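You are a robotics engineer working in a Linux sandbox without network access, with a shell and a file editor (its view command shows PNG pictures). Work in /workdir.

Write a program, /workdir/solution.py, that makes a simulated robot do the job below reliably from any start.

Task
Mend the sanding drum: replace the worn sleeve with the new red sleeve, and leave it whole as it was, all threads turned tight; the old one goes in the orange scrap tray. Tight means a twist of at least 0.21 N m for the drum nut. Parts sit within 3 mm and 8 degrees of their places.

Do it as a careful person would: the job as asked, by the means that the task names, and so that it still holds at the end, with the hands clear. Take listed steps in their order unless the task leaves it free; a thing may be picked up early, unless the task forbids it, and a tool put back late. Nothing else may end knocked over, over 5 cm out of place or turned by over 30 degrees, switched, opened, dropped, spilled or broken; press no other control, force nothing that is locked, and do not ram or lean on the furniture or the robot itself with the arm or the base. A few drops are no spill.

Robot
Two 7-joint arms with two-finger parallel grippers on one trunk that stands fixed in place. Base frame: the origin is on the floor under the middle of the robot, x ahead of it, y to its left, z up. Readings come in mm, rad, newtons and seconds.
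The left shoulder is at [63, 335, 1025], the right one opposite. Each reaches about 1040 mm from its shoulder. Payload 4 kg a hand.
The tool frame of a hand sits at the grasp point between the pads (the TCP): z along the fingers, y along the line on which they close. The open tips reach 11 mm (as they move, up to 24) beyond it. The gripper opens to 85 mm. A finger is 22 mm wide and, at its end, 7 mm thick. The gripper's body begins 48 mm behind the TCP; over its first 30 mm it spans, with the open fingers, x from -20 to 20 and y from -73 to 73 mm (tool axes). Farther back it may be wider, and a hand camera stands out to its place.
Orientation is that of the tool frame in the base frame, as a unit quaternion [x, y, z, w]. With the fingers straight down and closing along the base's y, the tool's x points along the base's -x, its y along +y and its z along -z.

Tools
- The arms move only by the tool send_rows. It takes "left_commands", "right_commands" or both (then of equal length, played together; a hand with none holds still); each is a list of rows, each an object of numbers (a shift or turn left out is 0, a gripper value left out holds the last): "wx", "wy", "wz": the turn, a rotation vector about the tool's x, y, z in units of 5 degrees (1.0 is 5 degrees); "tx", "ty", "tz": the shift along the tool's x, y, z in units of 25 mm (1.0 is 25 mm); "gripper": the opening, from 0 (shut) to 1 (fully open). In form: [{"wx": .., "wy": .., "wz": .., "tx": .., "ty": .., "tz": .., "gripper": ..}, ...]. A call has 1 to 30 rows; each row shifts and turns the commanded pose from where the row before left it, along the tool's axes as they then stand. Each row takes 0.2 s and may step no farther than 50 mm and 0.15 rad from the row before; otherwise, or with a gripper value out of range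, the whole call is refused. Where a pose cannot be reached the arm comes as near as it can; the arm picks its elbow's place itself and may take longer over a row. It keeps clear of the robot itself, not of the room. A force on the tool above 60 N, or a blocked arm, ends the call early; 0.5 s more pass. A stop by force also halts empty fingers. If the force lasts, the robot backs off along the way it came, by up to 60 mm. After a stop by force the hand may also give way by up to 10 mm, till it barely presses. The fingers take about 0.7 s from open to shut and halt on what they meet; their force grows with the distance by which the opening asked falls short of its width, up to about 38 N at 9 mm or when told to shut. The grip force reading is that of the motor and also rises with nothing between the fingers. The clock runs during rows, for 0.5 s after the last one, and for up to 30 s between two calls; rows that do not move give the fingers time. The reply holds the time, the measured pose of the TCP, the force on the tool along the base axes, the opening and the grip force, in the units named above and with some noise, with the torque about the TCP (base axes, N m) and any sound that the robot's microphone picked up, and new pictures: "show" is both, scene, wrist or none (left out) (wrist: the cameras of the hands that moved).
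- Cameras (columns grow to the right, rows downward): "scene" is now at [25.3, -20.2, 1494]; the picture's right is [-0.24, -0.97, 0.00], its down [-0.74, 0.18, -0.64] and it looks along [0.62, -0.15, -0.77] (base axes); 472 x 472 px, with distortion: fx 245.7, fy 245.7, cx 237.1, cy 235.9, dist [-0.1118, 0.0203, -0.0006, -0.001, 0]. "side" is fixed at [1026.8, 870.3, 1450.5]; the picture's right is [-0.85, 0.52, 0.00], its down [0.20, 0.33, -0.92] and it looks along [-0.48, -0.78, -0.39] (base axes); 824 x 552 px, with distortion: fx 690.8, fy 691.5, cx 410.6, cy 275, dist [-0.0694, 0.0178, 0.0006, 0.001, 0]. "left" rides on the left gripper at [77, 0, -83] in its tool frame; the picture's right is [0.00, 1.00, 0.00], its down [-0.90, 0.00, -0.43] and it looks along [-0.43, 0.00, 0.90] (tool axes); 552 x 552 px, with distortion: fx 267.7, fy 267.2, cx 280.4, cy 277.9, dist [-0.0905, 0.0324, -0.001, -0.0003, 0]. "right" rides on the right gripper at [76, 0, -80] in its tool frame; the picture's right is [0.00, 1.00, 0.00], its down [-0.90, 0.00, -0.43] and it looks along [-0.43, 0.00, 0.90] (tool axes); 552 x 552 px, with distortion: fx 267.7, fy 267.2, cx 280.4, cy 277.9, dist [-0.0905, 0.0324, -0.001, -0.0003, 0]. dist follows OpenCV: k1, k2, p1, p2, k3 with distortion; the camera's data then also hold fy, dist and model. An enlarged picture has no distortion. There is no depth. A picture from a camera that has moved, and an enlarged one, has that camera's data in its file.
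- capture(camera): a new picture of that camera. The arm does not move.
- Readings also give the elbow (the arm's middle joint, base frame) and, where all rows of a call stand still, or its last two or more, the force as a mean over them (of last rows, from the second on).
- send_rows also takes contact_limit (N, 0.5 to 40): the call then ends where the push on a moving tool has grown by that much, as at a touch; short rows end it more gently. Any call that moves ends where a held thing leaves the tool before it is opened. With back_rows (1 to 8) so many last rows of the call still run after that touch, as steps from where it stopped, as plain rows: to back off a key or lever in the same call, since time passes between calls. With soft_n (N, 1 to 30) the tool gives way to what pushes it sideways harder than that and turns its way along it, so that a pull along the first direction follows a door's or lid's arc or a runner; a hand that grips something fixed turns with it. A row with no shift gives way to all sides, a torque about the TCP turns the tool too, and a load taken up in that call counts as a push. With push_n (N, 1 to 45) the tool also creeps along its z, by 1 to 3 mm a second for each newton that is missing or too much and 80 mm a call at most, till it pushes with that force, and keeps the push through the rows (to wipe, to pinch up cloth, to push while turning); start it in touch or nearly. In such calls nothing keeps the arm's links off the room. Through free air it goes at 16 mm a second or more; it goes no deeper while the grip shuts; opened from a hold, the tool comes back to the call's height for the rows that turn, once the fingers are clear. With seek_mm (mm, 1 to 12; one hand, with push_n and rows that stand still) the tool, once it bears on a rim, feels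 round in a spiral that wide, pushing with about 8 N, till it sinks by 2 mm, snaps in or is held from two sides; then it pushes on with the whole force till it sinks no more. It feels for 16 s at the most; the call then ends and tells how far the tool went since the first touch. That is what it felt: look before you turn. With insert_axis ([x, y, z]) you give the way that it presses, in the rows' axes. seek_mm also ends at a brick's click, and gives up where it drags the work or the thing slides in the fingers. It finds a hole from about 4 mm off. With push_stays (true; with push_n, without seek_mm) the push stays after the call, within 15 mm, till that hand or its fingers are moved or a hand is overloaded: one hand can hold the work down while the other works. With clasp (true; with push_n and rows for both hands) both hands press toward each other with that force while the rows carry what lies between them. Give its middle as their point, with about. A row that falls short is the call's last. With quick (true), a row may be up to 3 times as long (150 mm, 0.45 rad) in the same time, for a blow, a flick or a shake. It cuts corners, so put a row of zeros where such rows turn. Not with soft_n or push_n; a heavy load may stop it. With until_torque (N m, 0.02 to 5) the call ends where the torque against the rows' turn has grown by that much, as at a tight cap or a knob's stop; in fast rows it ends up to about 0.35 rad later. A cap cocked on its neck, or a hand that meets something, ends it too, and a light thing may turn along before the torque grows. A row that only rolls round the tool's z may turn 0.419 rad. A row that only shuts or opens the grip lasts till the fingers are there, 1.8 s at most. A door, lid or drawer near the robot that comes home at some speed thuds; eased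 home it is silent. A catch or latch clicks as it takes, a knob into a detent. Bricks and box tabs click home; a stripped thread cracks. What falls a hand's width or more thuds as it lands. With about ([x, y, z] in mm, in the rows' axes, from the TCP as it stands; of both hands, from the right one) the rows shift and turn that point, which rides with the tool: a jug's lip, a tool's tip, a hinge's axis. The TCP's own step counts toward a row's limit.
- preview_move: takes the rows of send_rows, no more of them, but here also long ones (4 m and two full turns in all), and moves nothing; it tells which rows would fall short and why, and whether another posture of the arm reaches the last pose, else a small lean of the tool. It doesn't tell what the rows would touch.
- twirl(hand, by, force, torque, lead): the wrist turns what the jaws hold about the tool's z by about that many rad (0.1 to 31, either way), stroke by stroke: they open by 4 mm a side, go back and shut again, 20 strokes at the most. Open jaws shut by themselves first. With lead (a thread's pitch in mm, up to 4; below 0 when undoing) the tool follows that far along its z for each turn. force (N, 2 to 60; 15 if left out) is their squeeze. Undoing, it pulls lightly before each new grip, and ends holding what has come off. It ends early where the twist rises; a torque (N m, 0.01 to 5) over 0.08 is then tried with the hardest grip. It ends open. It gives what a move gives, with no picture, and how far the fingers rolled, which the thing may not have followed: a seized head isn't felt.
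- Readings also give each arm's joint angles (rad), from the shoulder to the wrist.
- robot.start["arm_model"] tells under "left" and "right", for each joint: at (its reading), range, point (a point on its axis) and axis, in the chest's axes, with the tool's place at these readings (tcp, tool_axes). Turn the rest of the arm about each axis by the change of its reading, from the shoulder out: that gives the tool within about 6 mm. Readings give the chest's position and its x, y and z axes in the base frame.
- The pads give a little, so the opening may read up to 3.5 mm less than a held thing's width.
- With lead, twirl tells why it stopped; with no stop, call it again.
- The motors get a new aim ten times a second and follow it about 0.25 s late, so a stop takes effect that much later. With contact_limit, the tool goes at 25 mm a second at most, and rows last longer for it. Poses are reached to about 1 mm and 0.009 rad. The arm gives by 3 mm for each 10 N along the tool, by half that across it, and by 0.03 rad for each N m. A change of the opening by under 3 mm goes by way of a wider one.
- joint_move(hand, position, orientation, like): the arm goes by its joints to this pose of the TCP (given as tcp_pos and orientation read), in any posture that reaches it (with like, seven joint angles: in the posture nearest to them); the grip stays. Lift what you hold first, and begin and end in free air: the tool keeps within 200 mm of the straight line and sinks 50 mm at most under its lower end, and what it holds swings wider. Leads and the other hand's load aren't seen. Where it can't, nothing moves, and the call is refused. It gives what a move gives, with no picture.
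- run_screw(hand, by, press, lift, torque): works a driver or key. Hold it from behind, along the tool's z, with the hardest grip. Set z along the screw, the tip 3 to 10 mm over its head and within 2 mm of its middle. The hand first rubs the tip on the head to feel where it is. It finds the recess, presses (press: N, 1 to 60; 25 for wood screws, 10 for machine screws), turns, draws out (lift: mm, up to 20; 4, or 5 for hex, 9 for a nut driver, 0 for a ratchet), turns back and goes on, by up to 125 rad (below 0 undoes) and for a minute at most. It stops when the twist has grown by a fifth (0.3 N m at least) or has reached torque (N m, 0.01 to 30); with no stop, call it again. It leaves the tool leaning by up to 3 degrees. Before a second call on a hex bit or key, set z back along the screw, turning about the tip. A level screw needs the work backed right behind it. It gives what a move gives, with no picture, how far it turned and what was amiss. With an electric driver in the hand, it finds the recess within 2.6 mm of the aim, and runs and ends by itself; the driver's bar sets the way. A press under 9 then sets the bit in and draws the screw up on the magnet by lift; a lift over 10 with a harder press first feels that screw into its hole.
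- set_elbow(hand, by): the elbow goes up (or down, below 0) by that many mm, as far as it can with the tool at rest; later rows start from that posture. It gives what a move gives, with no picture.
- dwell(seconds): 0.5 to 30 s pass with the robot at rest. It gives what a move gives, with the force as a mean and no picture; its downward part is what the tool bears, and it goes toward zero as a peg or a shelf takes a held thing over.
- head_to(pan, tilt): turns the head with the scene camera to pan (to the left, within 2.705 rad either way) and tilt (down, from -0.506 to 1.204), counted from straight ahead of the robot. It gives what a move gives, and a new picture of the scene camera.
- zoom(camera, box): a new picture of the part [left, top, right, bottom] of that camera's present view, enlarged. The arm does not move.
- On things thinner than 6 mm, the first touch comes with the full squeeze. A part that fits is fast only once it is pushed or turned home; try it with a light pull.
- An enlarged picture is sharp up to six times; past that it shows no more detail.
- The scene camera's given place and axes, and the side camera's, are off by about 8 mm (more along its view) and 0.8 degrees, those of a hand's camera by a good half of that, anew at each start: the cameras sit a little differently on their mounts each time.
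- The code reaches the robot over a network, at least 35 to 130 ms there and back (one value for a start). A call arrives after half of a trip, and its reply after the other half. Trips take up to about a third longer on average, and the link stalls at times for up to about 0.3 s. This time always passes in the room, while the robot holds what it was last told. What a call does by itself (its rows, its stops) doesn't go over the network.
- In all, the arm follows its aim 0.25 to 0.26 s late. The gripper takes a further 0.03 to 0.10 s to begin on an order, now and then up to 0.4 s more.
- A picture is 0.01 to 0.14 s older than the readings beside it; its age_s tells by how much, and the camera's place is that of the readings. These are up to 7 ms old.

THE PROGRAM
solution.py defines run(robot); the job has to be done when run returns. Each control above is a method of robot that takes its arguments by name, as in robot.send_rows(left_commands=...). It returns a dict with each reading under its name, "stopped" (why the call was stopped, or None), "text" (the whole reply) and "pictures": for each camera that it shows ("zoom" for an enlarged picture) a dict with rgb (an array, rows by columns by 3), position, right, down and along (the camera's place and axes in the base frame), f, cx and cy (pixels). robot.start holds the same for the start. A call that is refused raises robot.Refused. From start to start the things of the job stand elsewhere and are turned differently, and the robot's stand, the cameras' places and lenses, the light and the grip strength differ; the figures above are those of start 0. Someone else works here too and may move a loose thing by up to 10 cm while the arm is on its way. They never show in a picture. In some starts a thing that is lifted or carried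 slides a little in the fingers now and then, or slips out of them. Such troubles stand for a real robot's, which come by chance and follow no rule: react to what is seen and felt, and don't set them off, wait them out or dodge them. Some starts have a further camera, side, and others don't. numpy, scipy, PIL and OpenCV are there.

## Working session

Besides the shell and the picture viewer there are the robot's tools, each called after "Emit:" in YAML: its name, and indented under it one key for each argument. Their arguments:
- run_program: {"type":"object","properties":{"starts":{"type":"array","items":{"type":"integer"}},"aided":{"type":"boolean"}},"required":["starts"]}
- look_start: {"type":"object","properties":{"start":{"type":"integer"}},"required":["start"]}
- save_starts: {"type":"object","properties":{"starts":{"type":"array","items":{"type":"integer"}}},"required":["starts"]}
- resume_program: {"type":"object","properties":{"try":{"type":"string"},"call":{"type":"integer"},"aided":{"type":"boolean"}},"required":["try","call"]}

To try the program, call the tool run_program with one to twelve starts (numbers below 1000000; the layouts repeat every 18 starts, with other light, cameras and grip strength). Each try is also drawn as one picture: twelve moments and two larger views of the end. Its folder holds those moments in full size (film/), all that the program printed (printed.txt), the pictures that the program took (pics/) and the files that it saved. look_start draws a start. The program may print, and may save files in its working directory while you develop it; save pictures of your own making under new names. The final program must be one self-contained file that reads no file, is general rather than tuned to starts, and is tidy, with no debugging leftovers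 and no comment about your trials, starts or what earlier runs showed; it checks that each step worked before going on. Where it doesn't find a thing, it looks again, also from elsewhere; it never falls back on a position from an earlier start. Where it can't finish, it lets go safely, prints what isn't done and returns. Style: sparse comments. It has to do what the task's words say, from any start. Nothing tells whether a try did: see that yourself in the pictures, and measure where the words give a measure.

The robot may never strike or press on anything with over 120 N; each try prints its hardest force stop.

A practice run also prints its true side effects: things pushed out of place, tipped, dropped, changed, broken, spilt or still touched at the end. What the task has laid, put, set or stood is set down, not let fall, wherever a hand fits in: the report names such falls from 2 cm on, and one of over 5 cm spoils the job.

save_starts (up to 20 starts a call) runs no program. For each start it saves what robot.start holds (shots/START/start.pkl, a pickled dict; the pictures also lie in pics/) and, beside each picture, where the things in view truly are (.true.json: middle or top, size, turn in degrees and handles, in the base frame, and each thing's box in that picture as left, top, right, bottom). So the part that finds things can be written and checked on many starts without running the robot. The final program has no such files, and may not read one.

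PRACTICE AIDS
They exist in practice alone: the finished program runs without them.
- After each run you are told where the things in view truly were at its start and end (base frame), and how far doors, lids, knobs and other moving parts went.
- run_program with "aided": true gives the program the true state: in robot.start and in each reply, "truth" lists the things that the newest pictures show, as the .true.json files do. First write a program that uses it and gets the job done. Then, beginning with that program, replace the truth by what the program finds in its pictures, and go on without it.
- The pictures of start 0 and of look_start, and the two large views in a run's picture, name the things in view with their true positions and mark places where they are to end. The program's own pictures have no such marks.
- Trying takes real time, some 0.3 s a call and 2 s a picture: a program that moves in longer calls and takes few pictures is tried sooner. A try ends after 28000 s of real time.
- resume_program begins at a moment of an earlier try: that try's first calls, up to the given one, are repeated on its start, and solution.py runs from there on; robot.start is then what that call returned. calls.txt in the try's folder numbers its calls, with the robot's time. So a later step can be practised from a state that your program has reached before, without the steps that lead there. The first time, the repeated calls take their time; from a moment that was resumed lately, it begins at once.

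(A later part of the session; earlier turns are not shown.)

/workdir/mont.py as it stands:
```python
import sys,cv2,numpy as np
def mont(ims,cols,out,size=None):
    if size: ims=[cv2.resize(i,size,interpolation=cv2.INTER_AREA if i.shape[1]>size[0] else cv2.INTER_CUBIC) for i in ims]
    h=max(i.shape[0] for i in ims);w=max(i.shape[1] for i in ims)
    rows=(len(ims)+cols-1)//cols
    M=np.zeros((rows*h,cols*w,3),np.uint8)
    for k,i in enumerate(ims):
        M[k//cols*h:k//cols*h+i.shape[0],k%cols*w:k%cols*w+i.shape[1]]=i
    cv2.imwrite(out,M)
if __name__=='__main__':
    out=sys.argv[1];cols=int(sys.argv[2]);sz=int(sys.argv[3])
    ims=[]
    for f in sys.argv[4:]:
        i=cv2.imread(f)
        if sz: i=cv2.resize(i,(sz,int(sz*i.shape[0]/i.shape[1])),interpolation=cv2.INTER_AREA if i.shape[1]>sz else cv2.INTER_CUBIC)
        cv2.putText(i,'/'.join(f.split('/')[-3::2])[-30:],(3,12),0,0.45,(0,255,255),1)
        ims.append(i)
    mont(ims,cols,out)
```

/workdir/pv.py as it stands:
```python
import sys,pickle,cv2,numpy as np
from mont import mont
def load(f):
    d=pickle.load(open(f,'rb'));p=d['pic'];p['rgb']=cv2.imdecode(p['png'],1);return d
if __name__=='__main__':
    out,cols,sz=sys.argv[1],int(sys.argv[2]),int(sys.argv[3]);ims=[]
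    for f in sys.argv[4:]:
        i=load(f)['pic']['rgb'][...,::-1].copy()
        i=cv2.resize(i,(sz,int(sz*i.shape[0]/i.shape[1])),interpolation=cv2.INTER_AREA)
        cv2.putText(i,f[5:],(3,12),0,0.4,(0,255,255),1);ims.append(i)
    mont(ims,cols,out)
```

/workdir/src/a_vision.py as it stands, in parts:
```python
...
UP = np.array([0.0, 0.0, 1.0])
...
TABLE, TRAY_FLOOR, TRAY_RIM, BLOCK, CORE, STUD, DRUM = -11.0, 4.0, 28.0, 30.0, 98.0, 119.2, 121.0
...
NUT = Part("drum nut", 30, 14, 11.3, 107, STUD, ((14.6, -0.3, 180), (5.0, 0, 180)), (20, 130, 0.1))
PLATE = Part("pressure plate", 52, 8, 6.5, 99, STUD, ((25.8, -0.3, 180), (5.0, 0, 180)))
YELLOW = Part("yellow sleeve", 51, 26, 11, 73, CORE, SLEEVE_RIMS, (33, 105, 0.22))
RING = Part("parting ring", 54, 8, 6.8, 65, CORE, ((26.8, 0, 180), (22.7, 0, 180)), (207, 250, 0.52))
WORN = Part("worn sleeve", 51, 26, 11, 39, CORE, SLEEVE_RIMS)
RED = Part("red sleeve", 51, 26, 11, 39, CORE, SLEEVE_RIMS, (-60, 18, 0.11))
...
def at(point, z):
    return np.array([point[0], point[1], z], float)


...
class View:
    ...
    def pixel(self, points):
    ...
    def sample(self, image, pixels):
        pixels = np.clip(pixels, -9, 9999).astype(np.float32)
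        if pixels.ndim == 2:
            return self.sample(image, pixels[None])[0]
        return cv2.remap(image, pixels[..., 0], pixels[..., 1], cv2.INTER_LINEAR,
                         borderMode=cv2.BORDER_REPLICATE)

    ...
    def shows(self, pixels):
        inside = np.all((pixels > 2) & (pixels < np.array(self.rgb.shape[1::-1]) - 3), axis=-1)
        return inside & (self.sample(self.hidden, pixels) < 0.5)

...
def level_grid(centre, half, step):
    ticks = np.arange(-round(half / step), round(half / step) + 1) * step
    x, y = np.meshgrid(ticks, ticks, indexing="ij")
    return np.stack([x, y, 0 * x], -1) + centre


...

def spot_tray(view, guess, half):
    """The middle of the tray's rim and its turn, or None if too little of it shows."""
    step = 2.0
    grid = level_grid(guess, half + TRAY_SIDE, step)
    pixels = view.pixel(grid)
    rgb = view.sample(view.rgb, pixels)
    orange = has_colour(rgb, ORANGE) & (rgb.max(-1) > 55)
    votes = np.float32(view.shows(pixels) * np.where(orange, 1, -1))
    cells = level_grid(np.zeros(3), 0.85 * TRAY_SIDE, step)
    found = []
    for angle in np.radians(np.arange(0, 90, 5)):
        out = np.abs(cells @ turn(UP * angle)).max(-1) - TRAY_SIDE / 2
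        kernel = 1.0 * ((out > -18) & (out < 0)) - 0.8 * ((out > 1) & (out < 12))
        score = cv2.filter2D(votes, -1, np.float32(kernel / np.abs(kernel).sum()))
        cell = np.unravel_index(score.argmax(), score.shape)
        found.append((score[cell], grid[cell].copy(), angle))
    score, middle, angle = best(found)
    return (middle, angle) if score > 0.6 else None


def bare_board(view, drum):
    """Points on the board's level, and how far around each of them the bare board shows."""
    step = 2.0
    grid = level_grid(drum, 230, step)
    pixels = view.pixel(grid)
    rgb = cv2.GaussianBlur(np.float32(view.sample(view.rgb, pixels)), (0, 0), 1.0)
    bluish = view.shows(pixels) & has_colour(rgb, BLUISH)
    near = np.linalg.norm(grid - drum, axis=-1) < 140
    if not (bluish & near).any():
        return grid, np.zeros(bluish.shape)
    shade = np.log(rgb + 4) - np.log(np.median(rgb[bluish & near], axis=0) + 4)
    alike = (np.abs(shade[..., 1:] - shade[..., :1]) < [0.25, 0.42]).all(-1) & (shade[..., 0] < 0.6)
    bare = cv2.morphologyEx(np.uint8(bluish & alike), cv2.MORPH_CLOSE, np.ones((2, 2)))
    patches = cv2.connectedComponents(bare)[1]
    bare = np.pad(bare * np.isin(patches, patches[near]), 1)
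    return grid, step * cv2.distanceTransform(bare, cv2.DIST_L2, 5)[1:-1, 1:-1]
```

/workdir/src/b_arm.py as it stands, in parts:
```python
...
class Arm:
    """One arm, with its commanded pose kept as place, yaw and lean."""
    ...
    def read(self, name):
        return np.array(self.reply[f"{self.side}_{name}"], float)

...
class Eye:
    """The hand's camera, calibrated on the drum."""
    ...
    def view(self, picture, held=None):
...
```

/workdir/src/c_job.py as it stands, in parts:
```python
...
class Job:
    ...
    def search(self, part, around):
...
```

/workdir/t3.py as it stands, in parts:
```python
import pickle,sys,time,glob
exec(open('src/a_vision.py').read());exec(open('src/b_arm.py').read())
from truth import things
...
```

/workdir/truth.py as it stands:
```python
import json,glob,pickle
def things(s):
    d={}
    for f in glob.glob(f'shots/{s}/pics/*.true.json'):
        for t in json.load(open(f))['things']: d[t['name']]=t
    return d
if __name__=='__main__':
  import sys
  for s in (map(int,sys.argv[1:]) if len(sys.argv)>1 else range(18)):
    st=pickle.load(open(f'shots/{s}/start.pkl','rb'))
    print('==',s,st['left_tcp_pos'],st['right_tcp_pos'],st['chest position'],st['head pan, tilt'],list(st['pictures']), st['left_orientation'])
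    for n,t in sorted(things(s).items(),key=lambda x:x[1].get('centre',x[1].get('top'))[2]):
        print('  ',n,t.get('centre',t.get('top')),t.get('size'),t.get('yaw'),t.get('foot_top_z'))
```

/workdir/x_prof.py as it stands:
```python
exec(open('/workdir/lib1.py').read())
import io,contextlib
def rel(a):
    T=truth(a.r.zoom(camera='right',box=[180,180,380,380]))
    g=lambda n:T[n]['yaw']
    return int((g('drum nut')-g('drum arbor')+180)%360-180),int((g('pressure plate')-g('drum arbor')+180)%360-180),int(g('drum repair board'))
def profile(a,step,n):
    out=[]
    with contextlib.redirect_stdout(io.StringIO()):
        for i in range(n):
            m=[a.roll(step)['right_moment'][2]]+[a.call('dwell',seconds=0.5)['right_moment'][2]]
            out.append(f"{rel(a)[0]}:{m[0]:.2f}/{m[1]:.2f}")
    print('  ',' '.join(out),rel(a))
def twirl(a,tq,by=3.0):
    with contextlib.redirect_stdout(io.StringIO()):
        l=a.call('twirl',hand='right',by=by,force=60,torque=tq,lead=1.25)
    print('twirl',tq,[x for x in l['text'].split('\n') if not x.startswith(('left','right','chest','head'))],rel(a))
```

View /workdir/v/a.png

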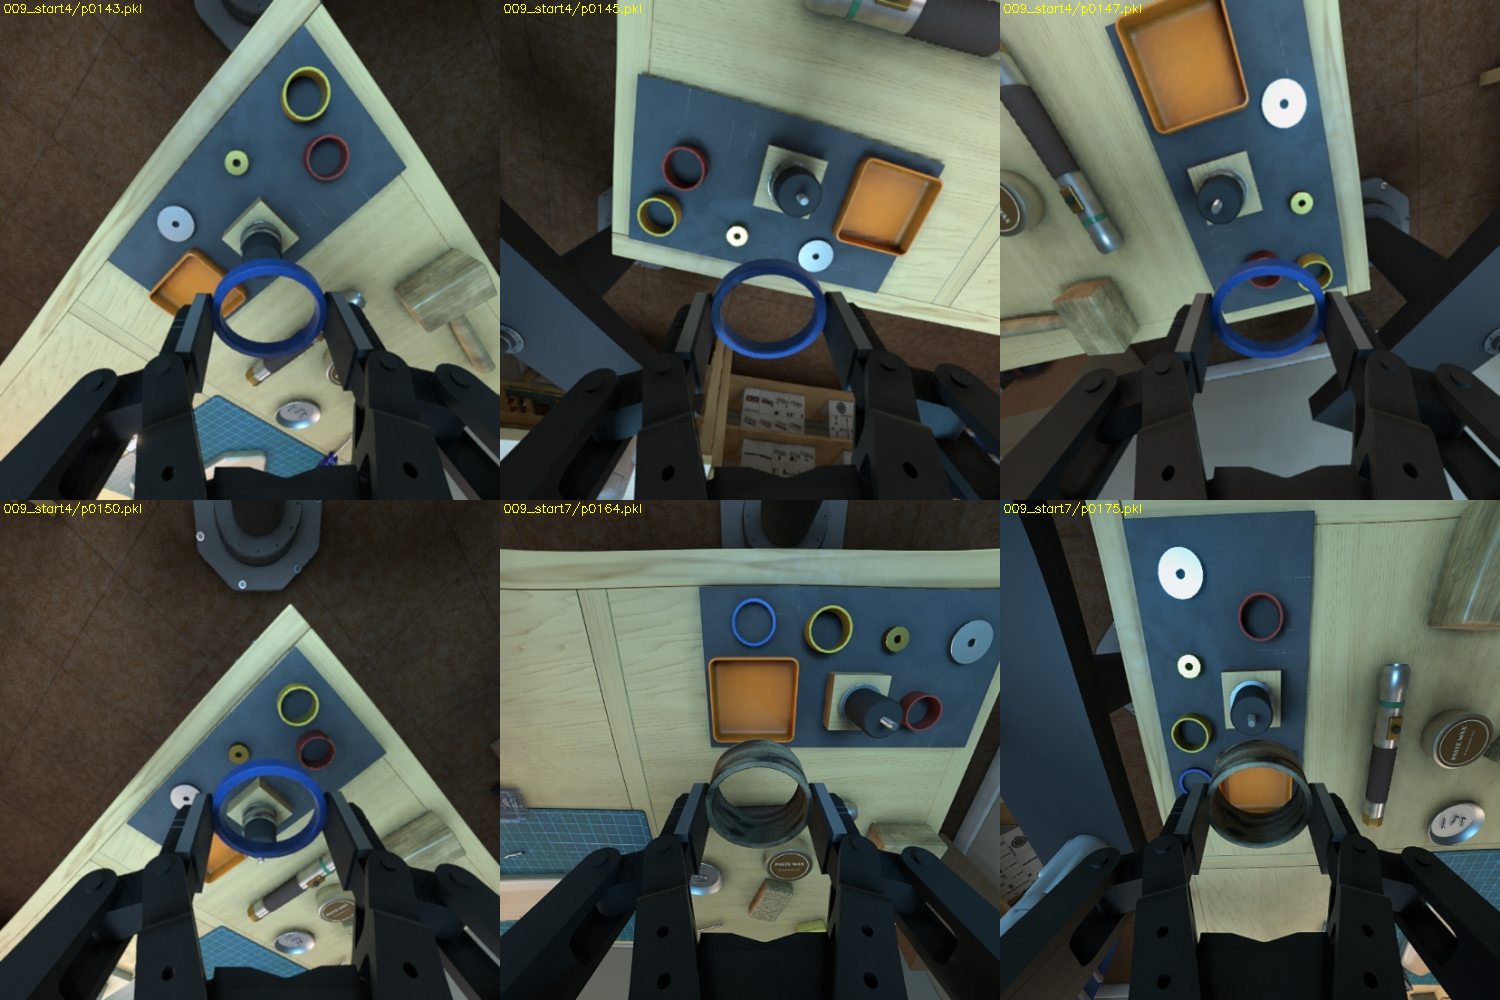

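```bash
cd /workdir && cat > off.py <<'EOF'
import pickle,sys,time,glob,re,os
exec(open('src/a_vision.py').read());exec(open('src/b_arm.py').read())
from truth import things
from mont import mont
from pv import load
np.set_printoptions(precision=1,suppress=True,linewidth=200)
class R: pass
PARTS={p.name:p for p in (NUT,PLATE,YELLOW,RING,WORN,RED)}
def setup(run):
    s=int(run.split('start')[1].split('/')[0])
    r=R();r.start=pickle.load(open(f'shots/{s%18}/start.pkl','rb'))
    arm=Arm(r,'right');eye=Eye(arm)
    log=open(run+'/log.txt').read()
    m=re.search(r'calibrated (.*)',log).group(1)
    a=[np.array(x.split(),float) for x in re.findall(r'\[([^\]]*)\]',m)]
    eye.mount,eye.bias=a[2],a[3]
    return r,arm,eye,a[0]-UP*DRUM,things(s%18),log
def view_of(arm,eye,f):
    d=load(f);arm.reply=d['reply'];w=d['reply']['right_width'];held=None
    if d['reply']['right_grip_force']>10: held=NUT if w<35 else YELLOW
    return eye.view(d['pic'],held),d
def wides(run,log):
    return [f'{run}/p{int(n):04d}.pkl' for n in re.findall(r'\[(\d+) \d+s\] capture',log) if int(n)>28]
EOF
cat > t5.py <<'EOF'
exec(open('off.py').read())
src=open('src/a_vision.py').read()
exec(src[src.index('def spot_tray'):src.index('def bare_board')].replace('(middle, angle) if score > 0.6 else None','(score,middle,angle)'))
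for s in (0,4,7,8,13):
    run=f'runs/009_start{s}';r,arm,eye,drum,T,log=setup(run)
    for f in wides(run,log):
        v,d=view_of(arm,eye,f)
        sc,m,a=spot_tray(v,drum+UP*28,200)
        t=at(T['scrap']['top'],838);px=v.pixel(level_grid(t,50,4));sh=v.shows(px)
        hsv=cv2.cvtColor(np.float32(v.sample(v.rgb,px))/255,cv2.COLOR_RGB2HSV)[sh]
        print(f[5:],round(sc,2),m-t,round(np.degrees(a)),'vis',round(sh.mean(),2),*( [np.percentile(hsv[:,k]*[1,100,255][k],[5,50,95]) for k in range(3)] if len(hsv) else []))
EOF
python t5.py
```

```text
009_start0/p0033.pkl 0.82 [-3.4  1.5  0.1] 45 vis 1.0 [29.5 34.3 82.5] [29.5 63.1 74.2] [ 99. 183. 215.]
009_start0/p0035.pkl 0.8 [-3.4  1.5  0.1] 45 vis 1.0 [31.6 34.5 79.7] [24.2 64.9 74.8] [101.2 176.  207. ]
009_start0/p0088.pkl 0.36 [-5.4  5.5  0.1] 45 vis 0.22 [ 27.2  32.6 203.7] [34.1 64.5 72.7] [ 80.8 161.5 189. ]
009_start0/p0108.pkl 0.27 [-5.4  3.5  0.1] 45 vis 0.12 [ 26.8  31.8 203.7] [27.5 62.8 67.8] [ 84. 147. 178.]
009_start0/p0128.pkl 0.28 [-5.4  3.5  0.1] 45 vis 0.12 [ 27.   32.2 205.3] [27.3 62.7 67.8] [ 83. 150. 182.]
009_start0/p0147.pkl 0.26 [-5.4  3.5  0.1] 45 vis 0.12 [ 27.   32.1 204.7] [26.9 63.1 66.8] [ 78.7 145.  180.3]
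009_start0/p0167.pkl 0.55 [ 2.6 -0.5  0.1] 45 vis 0.64 [ 28.   32.3 204.1] [42.6 64.5 70. ] [ 86. 163. 183.]
009_start0/p0169.pkl 0.34 [0.6 1.5 0.1] 45 vis 0.98 [24.  29.3 88.1] [28.1 50.3 74.8] [ 86.1 157.  181. ]
009_start0/p0171.pkl 0.64 [2.6 1.5 0.1] 45 vis 0.94 [ 26.7  31.2 183.7] [32.5 59.8 70.2] [ 88. 152. 176.]
009_start4/p0033.pkl 0.86 [-4.   3.3 -0. ] 45 vis 1.0 [31.2 33.6 83.6] [25.1 66.  76.1] [ 99. 170. 199.]
009_start4/p0035.pkl 0.77 [-8.   5.3 -0. ] 45 vis 0.91 [31.3 33.6 44.4] [35.2 65.9 75.2] [108.2 186.  214. ]
009_start4/p0085.pkl 0.44 [-8.   5.3 -0. ] 45 vis 0.44 [28.7 33.5 36.6] [51.4 67.2 74.8] [ 98.4 185.  205. ]
009_start4/p0105.pkl 0.34 [-6.   5.3 -0. ] 45 vis 0.25 [ 27.8  33.1 191.3] [40.7 66.7 73.5] [ 95.9 177.  194. ]
009_start4/p0124.pkl 0.35 [-6.   5.3 -0. ] 45 vis 0.27 [ 28.4  33.2 197.3] [40.9 67.  73.5] [ 95. 174. 191.]
009_start4/p0143.pkl 0.34 [-6.   5.3 -0. ] 45 vis 0.25 [ 27.9  33.1 171.6] [40.3 66.5 73.4] [ 94.7 177.  194. ]
009_start4/p0145.pkl 0.71 [ 0.   5.3 -0. ] 45 vis 1.0 [25.  32.7 83.2] [32.2 61.5 76.4] [ 81.6 170.  196. ]
009_start4/p0147.pkl 0.62 [ 0.   1.3 -0. ] 45 vis 0.96 [ 29.3  32.8 198.3] [42.8 63.4 76.6] [ 80. 161. 184.]
009_start4/p0150.pkl 0.21 [ 22.  -26.7  -0. ] 45 vis 0.2 [33.2 34.4 82.5] [15.9 66.3 76.5] [118.5 164.  206.8]
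009_start4/p0152.pkl 0.6 [ 2.  -0.7 -0. ] 45 vis 1.0 [ 25.5  31.  206. ] [29.6 57.4 76.9] [ 81.2 165.  187.8]
009_start4/p0154.pkl 0.34 [-8.   7.3 -0. ] 45 vis 0.33 [ 31.8  33.  206.9] [30.2 59.9 72.3] [ 82.  178.5 208. ]
009_start4/p0156.pkl 0.88 [-4.  -2.7 -0. ] 45 vis 1.0 [27.2 30.3 78.6] [18.4 70.5 78. ] [ 89.2 137.  156. ]
009_start7/p0033.pkl 0.74 [2.1 0.9 0.1] 0 vis 0.99 [27.8 32.2 36.6] [53.2 65.  77.9] [ 74. 129. 157.]
009_start7/p0035.pkl 0.89 [0.1 0.9 0.1] 0 vis 1.0 [30.4 32.4 37.1] [56.8 66.9 79.7] [ 71. 119. 146.]
009_start7/p0084.pkl 0.87 [ 0.1 -1.1  0.1] 0 vis 1.0 [31.1 33.3 37.6] [56.  66.7 78.2] [ 81. 134. 158.]
009_start7/p0104.pkl 0.87 [ 0.1 -1.1  0.1] 0 vis 1.0 [31.1 33.3 37.6] [56.6 66.9 78.8] [ 77. 130. 154.]
009_start7/p0124.pkl 0.88 [-1.9 -1.1  0.1] 0 vis 1.0 [31.2 33.3 38. ] [56.3 67.4 79.4] [ 74.2 124.  146. ]
009_start7/p0144.pkl 0.86 [ 0.1 -1.1  0.1] 0 vis 1.0 [31.2 33.5 38. ] [56.9 66.9 78.9] [ 76.2 128.  151. ]
009_start7/p0164.pkl 0.59 [4.1 0.9 0.1] 0 vis 0.9 [25.2 31.8 33.9] [51.2 64.  84.8] [ 73.2 137.  156. ]
009_start7/p0166.pkl 0.36 [ 2.1 -3.1  0.1] 0 vis 0.88 [25.1 30.4 36. ] [33.7 55.1 74.7] [ 73. 132. 151.]
009_start7/p0168.pkl 0.21 [-309.9  198.9    0.1] 45 vis 0.91 [22.1 27.7 30.8] [23.1 42.9 92.3] [ 67.2 131.  150. ]
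009_start7/p0171.pkl 0.15 [-39.9   2.9   0.1] 45 vis 0.0
009_start7/p0173.pkl 0.15 [40.1  0.9  0.1] 45 vis 0.0
009_start7/p0175.pkl 0.15 [ 4.1 42.9  0.1] 45 vis 0.0
009_start7/p0177.pkl 0.15 [ -1.9 -39.1   0.1] 45 vis 0.0
009_start8/p0033.pkl 0.81 [-3.5  3.4  0.2] 45 vis 1.0 [29.6 32.5 77.1] [23.9 66.5 76.6] [ 82.4 152.  179. ]
009_start8/p0035.pkl 0.76 [-7.5  3.4  0.2] 45 vis 0.85 [30.7 32.7 38.1] [31.5 67.6 76. ] [ 90.4 165.  189. ]
009_start8/p0080.pkl 0.43 [-5.5  3.4  0.2] 45 vis 0.38 [28.4 31.1 35.6] [37.2 69.  76.9] [ 64.  137.  157.2]
009_start13/p0036.pkl 0.8 [-0.1  3.  -0.2] 0 vis 0.99 [29.6 31.9 36. ] [56.6 65.8 78.2] [ 74.9 126.  154. ]
009_start13/p0038.pkl 0.9 [-2.1  1.  -0.2] 0 vis 1.0 [30.4 32.  36.4] [58.2 67.1 78.6] [ 83. 130. 159.]
009_start13/p0084.pkl 0.88 [-2.1  1.  -0.2] 0 vis 1.0 [30.6 32.6 36.8] [56.5 66.7 77.3] [ 93. 146. 172.]
009_start13/p0103.pkl 0.87 [-2.1  1.  -0.2] 0 vis 1.0 [30.6 32.6 36.9] [56.6 66.3 76.9] [ 96. 149. 177.]
009_start13/p0122.pkl 0.87 [-4.1  1.  -0.2] 0 vis 1.0 [30.7 32.6 36.9] [56.4 66.1 76.6] [ 98.2 152.  180. ]
009_start13/p0141.pkl 0.87 [-2.1  1.  -0.2] 0 vis 1.0 [30.6 32.6 36.9] [56.6 66.5 77.2] [ 93. 144. 170.]
009_start13/p0161.pkl 0.64 [ 3.9 -1.  -0.2] 0 vis 0.96 [26.4 31.4 35.3] [40.2 64.1 76.7] [ 93. 144. 165.]
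```

```bash
cd /workdir && python pv.py v/a.png 3 500 runs/009_start7/p016{6,8}.pkl runs/009_start0/p0169.pkl runs/009_start7/p0033.pkl runs/009_start13/p0161.pkl runs/009_start8/p0035.pkl; sed -n '/\[80 /,$p' runs/009_start8/log.txt | cut -c1-220
```

```text
[80 181s] capture  |new red sleeve [439.0, 20.0, 823.0] t0 y-18.0 |blue parting ring [477.0, 95.0, 879.0] t0 y141.0 |yellow sleeve [477.0, 95.0, 896.0] t0 y141.0 |pressure plate [477.0, 95.0, 913.0] t0 y141.0 |drum nut [
[80 181s] >> spot drum nut 51.305 [391.18 121.22 810.16] -0.262
[81 182s] send_rows 4r  [391.8, 121.3, 981.9] F[-0.4, -0.3, -1.2] M[0.03, 0.02, -0.01] w30.0 g43.6 q7 1.487  
[82 182s] zoom  |drum nut [391.0, 121.0, 962.0] t0 y-128.0
[82 182s] >> in hand [ 1.   -0.14 -1.93] [-0.14 -0.33  0.  ] 0.992
[83 184s] send_rows 4r  [392.9, 121.5, 874.3] F[-0.3, 0.9, -0.7] M[-0.04, 0.01, -0.01] w30.0 g44.1 q7 1.403  
[84 186s] send_rows 7r {'contact_limit': 4} [392.6, 120.4, 841.6] F[0.0, -0.1, -0.1] M[-0.01, 0.0, 0.03] w30.0 g44.0 q7 1.379  
[85 189s] send_rows 11r {'contact_limit': 3} [392.8, 120.8, 836.8] F[-0.8, 0.0, 0.2] M[0.01, -0.01, -0.01] w30.0 g43.4 q7 1.377 stopped in row 8 (right hand): the force on the tool changed by as much as was asked; the  
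[85 189s] >> set down drum nut [-0.11 -0.11  2.28]
[86 190s] send_rows 1r  [392.8, 120.8, 836.7] F[0.1, 0.2, 0.5] M[0.0, -0.01, 0.0] w45.0 g0.1 q7 1.377  
[87 191s] send_rows 3r  [392.2, 120.8, 881.5] F[0.2, 0.1, 0.3] M[0.0, 0.02, -0.01] w45.0 g0.0 q7 1.412  
[88 191s] zoom  |drum nut [392.0, 121.0, 817.0] t0 y-128.0
[88 191s] >> sight drum nut [392.68 120.85 824.16] 0.917 1.693 True
[89 192s] send_rows 3r  [391.9, 121.0, 981.5] F[-0.9, -0.3, 0.0] M[0.01, -0.02, -0.01] w45.0 g0.2 q7 1.499  
[90 194s] send_rows 4r  [477.6, 94.7, 980.0] F[-0.6, -0.7, 0.4] M[0.03, 0.0, 0.0] w45.0 g0.1 q7 1.684  
[91 194s] zoom 
[91 194s] >> arbor rough [477.08  95.34 929.36] 0.883
[91 194s] >> arbor [477.72  95.01 929.36] 0.906
[92 196s] send_rows 3r  [477.0, 94.0, 949.0] F[0.2, 0.4, -0.1] M[0.01, 0.0, 0.0] w66.8 g0.0 q7 1.66  
[93 196s] send_rows 1r  [477.9, 95.3, 941.3] F[-0.1, 1.2, 0.0] M[0.0, 0.02, -0.03] w66.8 g0.1 q7 1.656  
[94 198s] send_rows 3r {'contact_limit': 5} [478.2, 94.6, 930.6] F[0.8, 0.0, 0.4] M[-0.03, 0.01, 0.0] w66.8 g0.0 q7 1.649  
[95 199s] send_rows 1r  [478.4, 94.6, 931.5] F[-0.5, 0.4, -0.4] M[0.0, 0.0, -0.01] w52.0 g43.4 q7 1.649  
[95 199s] >> grip pressure plate [ 0.68 -0.41  0.42] 52.0 [-0.5  0.4 -0.4]
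[96 201s] send_rows 6r {'contact_limit': 6} [478.7, 95.0, 954.6] F[0.0, -0.5, -0.3] M[0.01, 0.02, -0.03] w52.0 g43.6 q7 1.67  
[97 202s] send_rows 1r  [478.5, 95.1, 981.6] F[0.5, -0.4, -0.3] M[0.02, 0.0, 0.0] w50.2 g1.7 q7 1.695  
```

View /workdir/v/a.png

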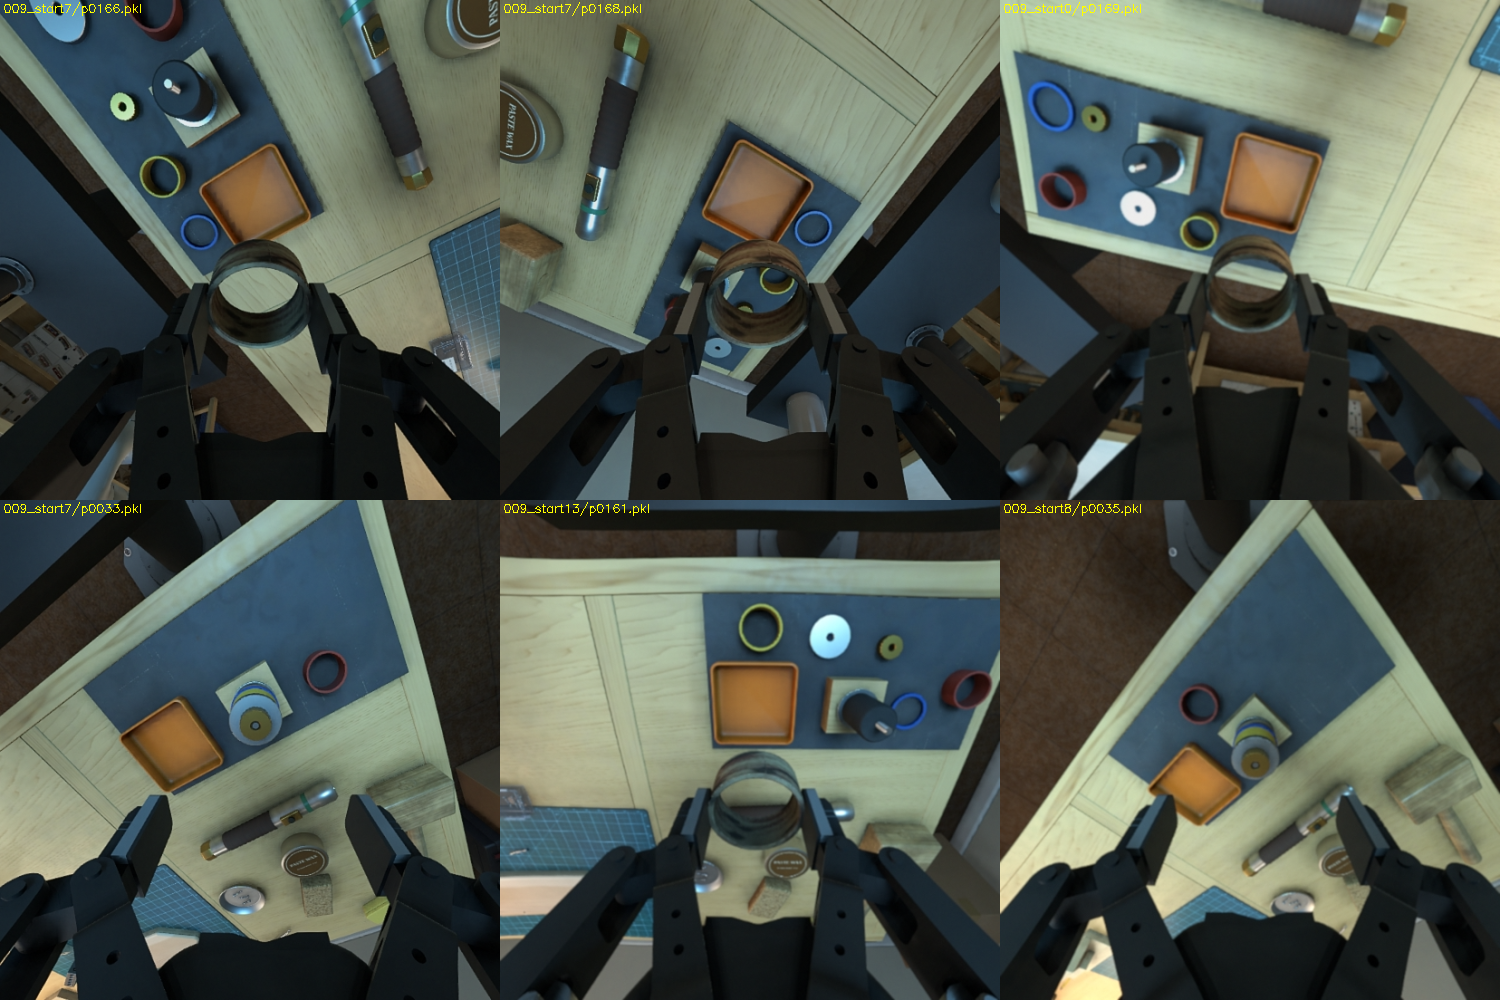

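```bash
cd /workdir && for r in 010 011 012; do echo == $r; cut -c1-330 runs/${r}_start13/printed.txt | head -40; done; tail -40 runs/012_start13/solution.py
```

```text
== 010
  == start [('drum nut', [405.0, -20.0, 924.0], 170.0), ('pressure ', [405.0, -20.0, 913.0], 84.0), ('yellow sl', [404.0, -20.0, 896.0], 84.0), ('drum arbo', [405.0, -20.0, 870.0], 84.0), ('drum repa', [375.0, -20.0, 819.0], 90.0)]
send_rows  t 510.4 [404.6, -20.1, 944.5] err [0.1 0.1 0.1] [0. 0. 0.] F [0.6, 0.5, 0.0] M [-0.03, -0.01, 0.01] w 39.0 0.0 q7 -0.511 
send_rows roll t 513.2 [404.5, -20.0, 944.6] err [0.  0.2 0.2] [0.1  0.35 0.38] F [-0.9, 0.5, 0.0] M [-0.02, 0.02, -0.01] w 39.0 0.0 q7 1.588 
  == open [('drum nut', [405.0, -20.0, 924.0], 170.0), ('pressure ', [405.0, -20.0, 913.0], 84.0), ('yellow sl', [404.0, -20.0, 896.0], 84.0), ('drum arbo', [405.0, -20.0, 870.0], 84.0), ('drum repa', [375.0, -20.0, 819.0], 90.0)]
twirl  t 528.6 [405.0, -19.9, 944.5] err [0.5 0.3 0.1] [-0.11 -0.23  5.55] F [0.2, -0.2, 0.1] M [0.02, 0.03, -0.01] w 44.3 0.0 q7 1.698 the twist at the wrist rose to the torque asked for
['time_s: 528.6', 'fingers rolled: 0.593', 'strokes: 2', 'stopped: the twist at the wrist rose to the torque asked for']
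  == 0.24 [('drum nut', [405.0, -20.0, 924.0], 137.0), ('pressure ', [405.0, -21.0, 913.0], 82.0), ('yellow sl', [404.0, -20.0, 896.0], 82.0), ('drum arbo', [405.0, -20.0, 870.0], 84.0), ('drum repa', [375.0, -20.0, 819.0], 90.0)]
twirl  t 545.0 [404.5, -19.9, 944.6] err [0.  0.3 0.2] [-0.33 -0.47 -2.14] F [0.4, 0.5, -0.5] M [-0.02, 0.02, 0.0] w 44.6 0.0 q7 1.609 the twist at the wrist rose to the torque asked for
['time_s: 545.0', 'fingers rolled: 0.838', 'strokes: 2', 'stopped: the twist at the wrist rose to the torque asked for']
  == 0.3 [('drum nut', [405.0, -20.0, 923.0], 113.0), ('pressure ', [405.0, -21.0, 913.0], 79.0), ('yellow sl', [404.0, -20.0, 896.0], 80.0), ('drum arbo', [405.0, -20.0, 870.0], 84.0), ('drum repa', [375.0, -20.0, 819.0], 90.0)]
twirl  t 583.5 [406.8, -20.9, 946.3] err [ 2.3 -0.7  1.9] [  -0.51   -0.54 -176.06] F [0.2, 1.0, 0.2] M [0.04, -0.01, -0.01] w 44.4 0.0 q7 -0.841 the twist at the wrist rose to the torque asked for
['time_s: 583.5', 'fingers rolled: 5.794', 'strokes: 4', 'stopped: the twist at the wrist rose to the torque asked for']
  == 0.36 [('drum nut', [405.0, -22.0, 923.0], 73.0), ('pressure ', [405.0, -22.0, 912.0], 65.0), ('yellow sl', [405.0, -21.0, 896.0], 68.0), ('drum arbo', [405.0, -22.0, 870.0], 79.0), ('drum repa', [375.0, -19.0, 819.0], 85.0)]
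== 011
send_rows  t 510.3 [404.6, -20.1, 944.5] err [0.1 0.1 0.1] [0. 0. 0.] F [-0.1, -0.3, -0.2] M [0.02, 0.02, 0.0] w 38.7 0.1 q7 -0.511 
send_rows roll t 511.7 [405.1, -19.6, 944.6] err [0.6 0.6 0.2] [ 0.01 -0.32  0.64] F [0.4, 0.4, -0.5] M [-0.06, 0.01, 0.0] w 38.7 0.0 q7 0.068 
twirl 0.3 ['time_s: 524.2', 'fingers rolled: 3.002', 'strokes: 2'] (5, -6, 88)
send_rows  t 525.2 [405.2, -19.4, 945.2] err [0.7 0.8 0.8] [  -0.24   -0.   -171.73] F [-0.4, 0.3, -0.2] M [-0.02, 0.02, -0.01] w 29.3 35.1 q7 -2.105 
   5:0.00/0.03 5:-0.10/-0.12 7:-0.23/-0.19 11:-0.23/-0.20 13:-0.17/-0.13 14:-0.13/-0.13 16:-0.21/-0.15 23:-0.24/-0.17 29:-0.24/-0.20 36:-0.19/-0.18 43:-0.17/-0.14 50:-0.17/-0.14 57:-0.13/-0.12 63:-0.16/-0.11 70:-0.10/-0.09 76:-0.12/-0.09 (76, 8, 88)
   76:-0.03/-0.05 76:-0.03/-0.01 73:0.17/0.09 67:0.13/0.10 62:0.18/0.10 61:0.08/0.10 56:0.13/0.04 50:0.14/0.14 44:0.14/0.17 39:0.17/0.18 32:0.21/0.16 27:0.16/0.16 27:0.13/0.11 25:0.17/0.13 22:0.22/0.20 18:0.20/0.21 16:0.16/0.20 16:0.08/0.13 (16, -3, 88)
send_rows  t 591.7 [405.8, -19.1, 945.2] err [1.3 1.1 0.8] [  -0.11    0.13 -171.36] F [0.6, -0.7, 0.1] M [-0.03, 0.0, -0.02] w 38.7 0.0 q7 -2.328 
twirl 0.3 ['time_s: 604.7', 'fingers rolled: 0.035', 'strokes: 2', 'stopped: the twist at the wrist rose to the torque asked for'] (12, -4, 88)
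twirl 0.3 ['time_s: 618.2', 'fingers rolled: 0.192', 'strokes: 2', 'stopped: the twist at the wrist rose to the torque asked for'] (11, -5, 88)
twirl 0.3 ['time_s: 642.9', 'fingers rolled: 0.593', 'strokes: 2', 'stopped: the twist at the wrist rose to the torque asked for'] (7, -9, 88)
send_rows  t 644.4 [406.1, -19.5, 946.6] err [1.6 0.7 2.2] [  0.27  -0.13 107.07] F [-0.5, 0.5, -0.5] M [-0.01, -0.02, -0.01] w 29.9 34.2 q7 -3.067 
   7:-0.03/0.02 7:-0.08/-0.11 7:-0.07/-0.11 9:-0.17/-0.16 13:-0.12/-0.15 14:-0.12/-0.08 15:-0.09/-0.07 17:-0.20/-0.18 24:-0.16/-0.16 30:-0.18/-0.18 (30, -1, 88)
== 012
send_rows  t 510.3 [404.6, -20.1, 944.5] err [0.1 0.1 0.1] [0. 0. 0.] F [-0.1, -0.3, -0.2] M [0.02, 0.02, 0.0] w 38.7 0.1 q7 -0.511 
send_rows roll t 513.8 [404.8, -20.0, 944.5] err [0.3 0.2 0.1] [-0.19  0.17  0.57] F [0.5, 0.0, -0.7] M [0.01, -0.01, -0.02] w 38.7 0.1 q7 2.295 
send_rows  t 514.8 [404.8, -20.0, 944.6] err [0.3 0.2 0.2] [-0.15  0.06  0.57] F [0.6, 0.4, 0.4] M [0.05, -0.01, 0.0] w 29.9 34.9 q7 2.295 
creep 0.16 0.06 0.05 stopped in row 3 (right hand): the torque grew by  [-0.01, -0.04, 0.03] 29.9 [404.8, -20.0, 944.6] (84, 0, 90)
creep 0.2 0.06 0.52 stopped in row 11 (right hand): the torque grew by [0.0, -0.07, 0.16] 29.9 [404.8, -19.9, 944.7] (57, -2, 90)
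creep 0.24 0.06 1.3  [0.01, 0.0, 0.18] 30.1 [405.0, -20.3, 944.5] (27, -8, 89)
creep 0.27 0.06 1.27  [-0.08, 0.06, 0.21] 29.7 [405.0, -19.7, 945.4] (17, -13, 89)
creep 0.3 0.06 1.3  [0.07, -0.09, 0.19] 29.9 [404.6, -20.1, 944.9] (10, -18, 88)
send_rows  t 544.7 [404.6, -20.1, 945.0] err [-0.2 -0.2  0.3] [ 0.07  0.09 -0.09] F [0.8, -0.7, -0.7] M [-0.01, 0.02, 0.03] w 38.6 0.0 q7 -2.14 
send_rows roll t 549.4 [404.7, -20.6, 944.9] err [-0.1 -0.7  0.2] [ 0.39  0.17 -0.32] F [0.5, 0.1, 0.2] M [-0.01, 0.0, 0.02] w 38.6 0.0 q7 1.838 
send_rows  t 550.5 [404.6, -20.5, 944.8] err [-0.2 -0.6  0.1] [ 0.36 -0.41 -0.43] F [0.0, 0.2, -0.2] M [0.02, 0.0, 0.01] w 29.2 34.8 q7 1.831 
creep 0.24 0.15 0.12 stopped in row 3 (right hand): the torque grew by  [0.02, -0.05, 0.05] 29.6 [404.6, -20.4, 944.8] (7, -19, 88)
creep 0.27 0.15 0.09 stopped in row 3 (right hand): the torque grew by  [0.04, 0.01, 0.09] 29.6 [404.5, -20.6, 944.8] (6, -19, 88)
creep 0.3 0.15 0.79 stopped in row 8 (right hand): the torque grew by  [0.09, -0.07, 0.07] 30.0 [404.7, -20.7, 943.1] (4, -21, 88)
send_rows  t 556.6 [404.7, -20.8, 943.1] err [ 0.  -0.1  0. ] [ 0.1  -0.05  0.  ] F [-0.1, -0.5, -0.4] M [-0.03, -0.01, -0.02] w 38.8 0.1 q7 0.824 
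send_rows roll t 558.6 [404.0, -20.3, 944.0] err [-0.7  0.4  0.9] [0.23 0.03 0.03] F [-0.2, -0.3, -0.6] M [-0.02, 0.01, 0.01] w 38.8 0.1 q7 2.29 
twirl 0.27 ['time_s: 571.7', 'fingers rolled: 0.157', 'strokes: 2', 'stopped: the twist at the wrist rose to the torque asked for'] (3, -21, 88)
twirl 0.3 ['time_s: 584.9', 'fingers rolled: 0.192', 'strokes: 2', 'stopped: the twist at the wrist rose to the torque asked for'] (2, -22, 88)
twirl 0.33 ['time_s: 600.2', 'fingers rolled: 0.559', 'strokes: 2', 'stopped: the twist at the wrist rose to the torque asked for'] (0, -24, 88)
twirl 0.5 ['time_s: 608.9', 'fingers rolled: 1.501', 'strokes: 2'] (-2, -25, 87)
exec(open('/workdir/x_prof.py').read())
def creep(a,tq,n,step=0.06):
    q=a.last['right_joint angles'][6]
    with contextlib.redirect_stdout(io.StringIO()):
        l=a.rows([dict(wz=float(np.degrees(step)/5))]*n,until_torque=tq)
    a.cR=a.rot()
    print('creep',tq,step,round(q-l['right_joint angles'][6],2),(l['stopped'] or '')[:50],l['right_moment'],l['right_width'],l['right_tcp_pos'],rel(a))
def run(robot):
    a=Arm(robot,'right')
    a.grip(39/85);a.roll(-3.3);a.grip(0.)
    for tq in (0.16,0.2,0.24,0.27,0.3): creep(a,tq,25)
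    a.grip(39/85);a.roll(a.last['right_joint angles'][6]-2.5);a.grip(0.)
    for tq in (0.24,0.27,0.3): creep(a,tq,10,0.15)
    a.grip(39/85);a.roll(a.last['right_joint angles'][6]-2.5)
    twirl(a,0.27);twirl(a,0.3);twirl(a,0.33);twirl(a,0.5,1.5)
```

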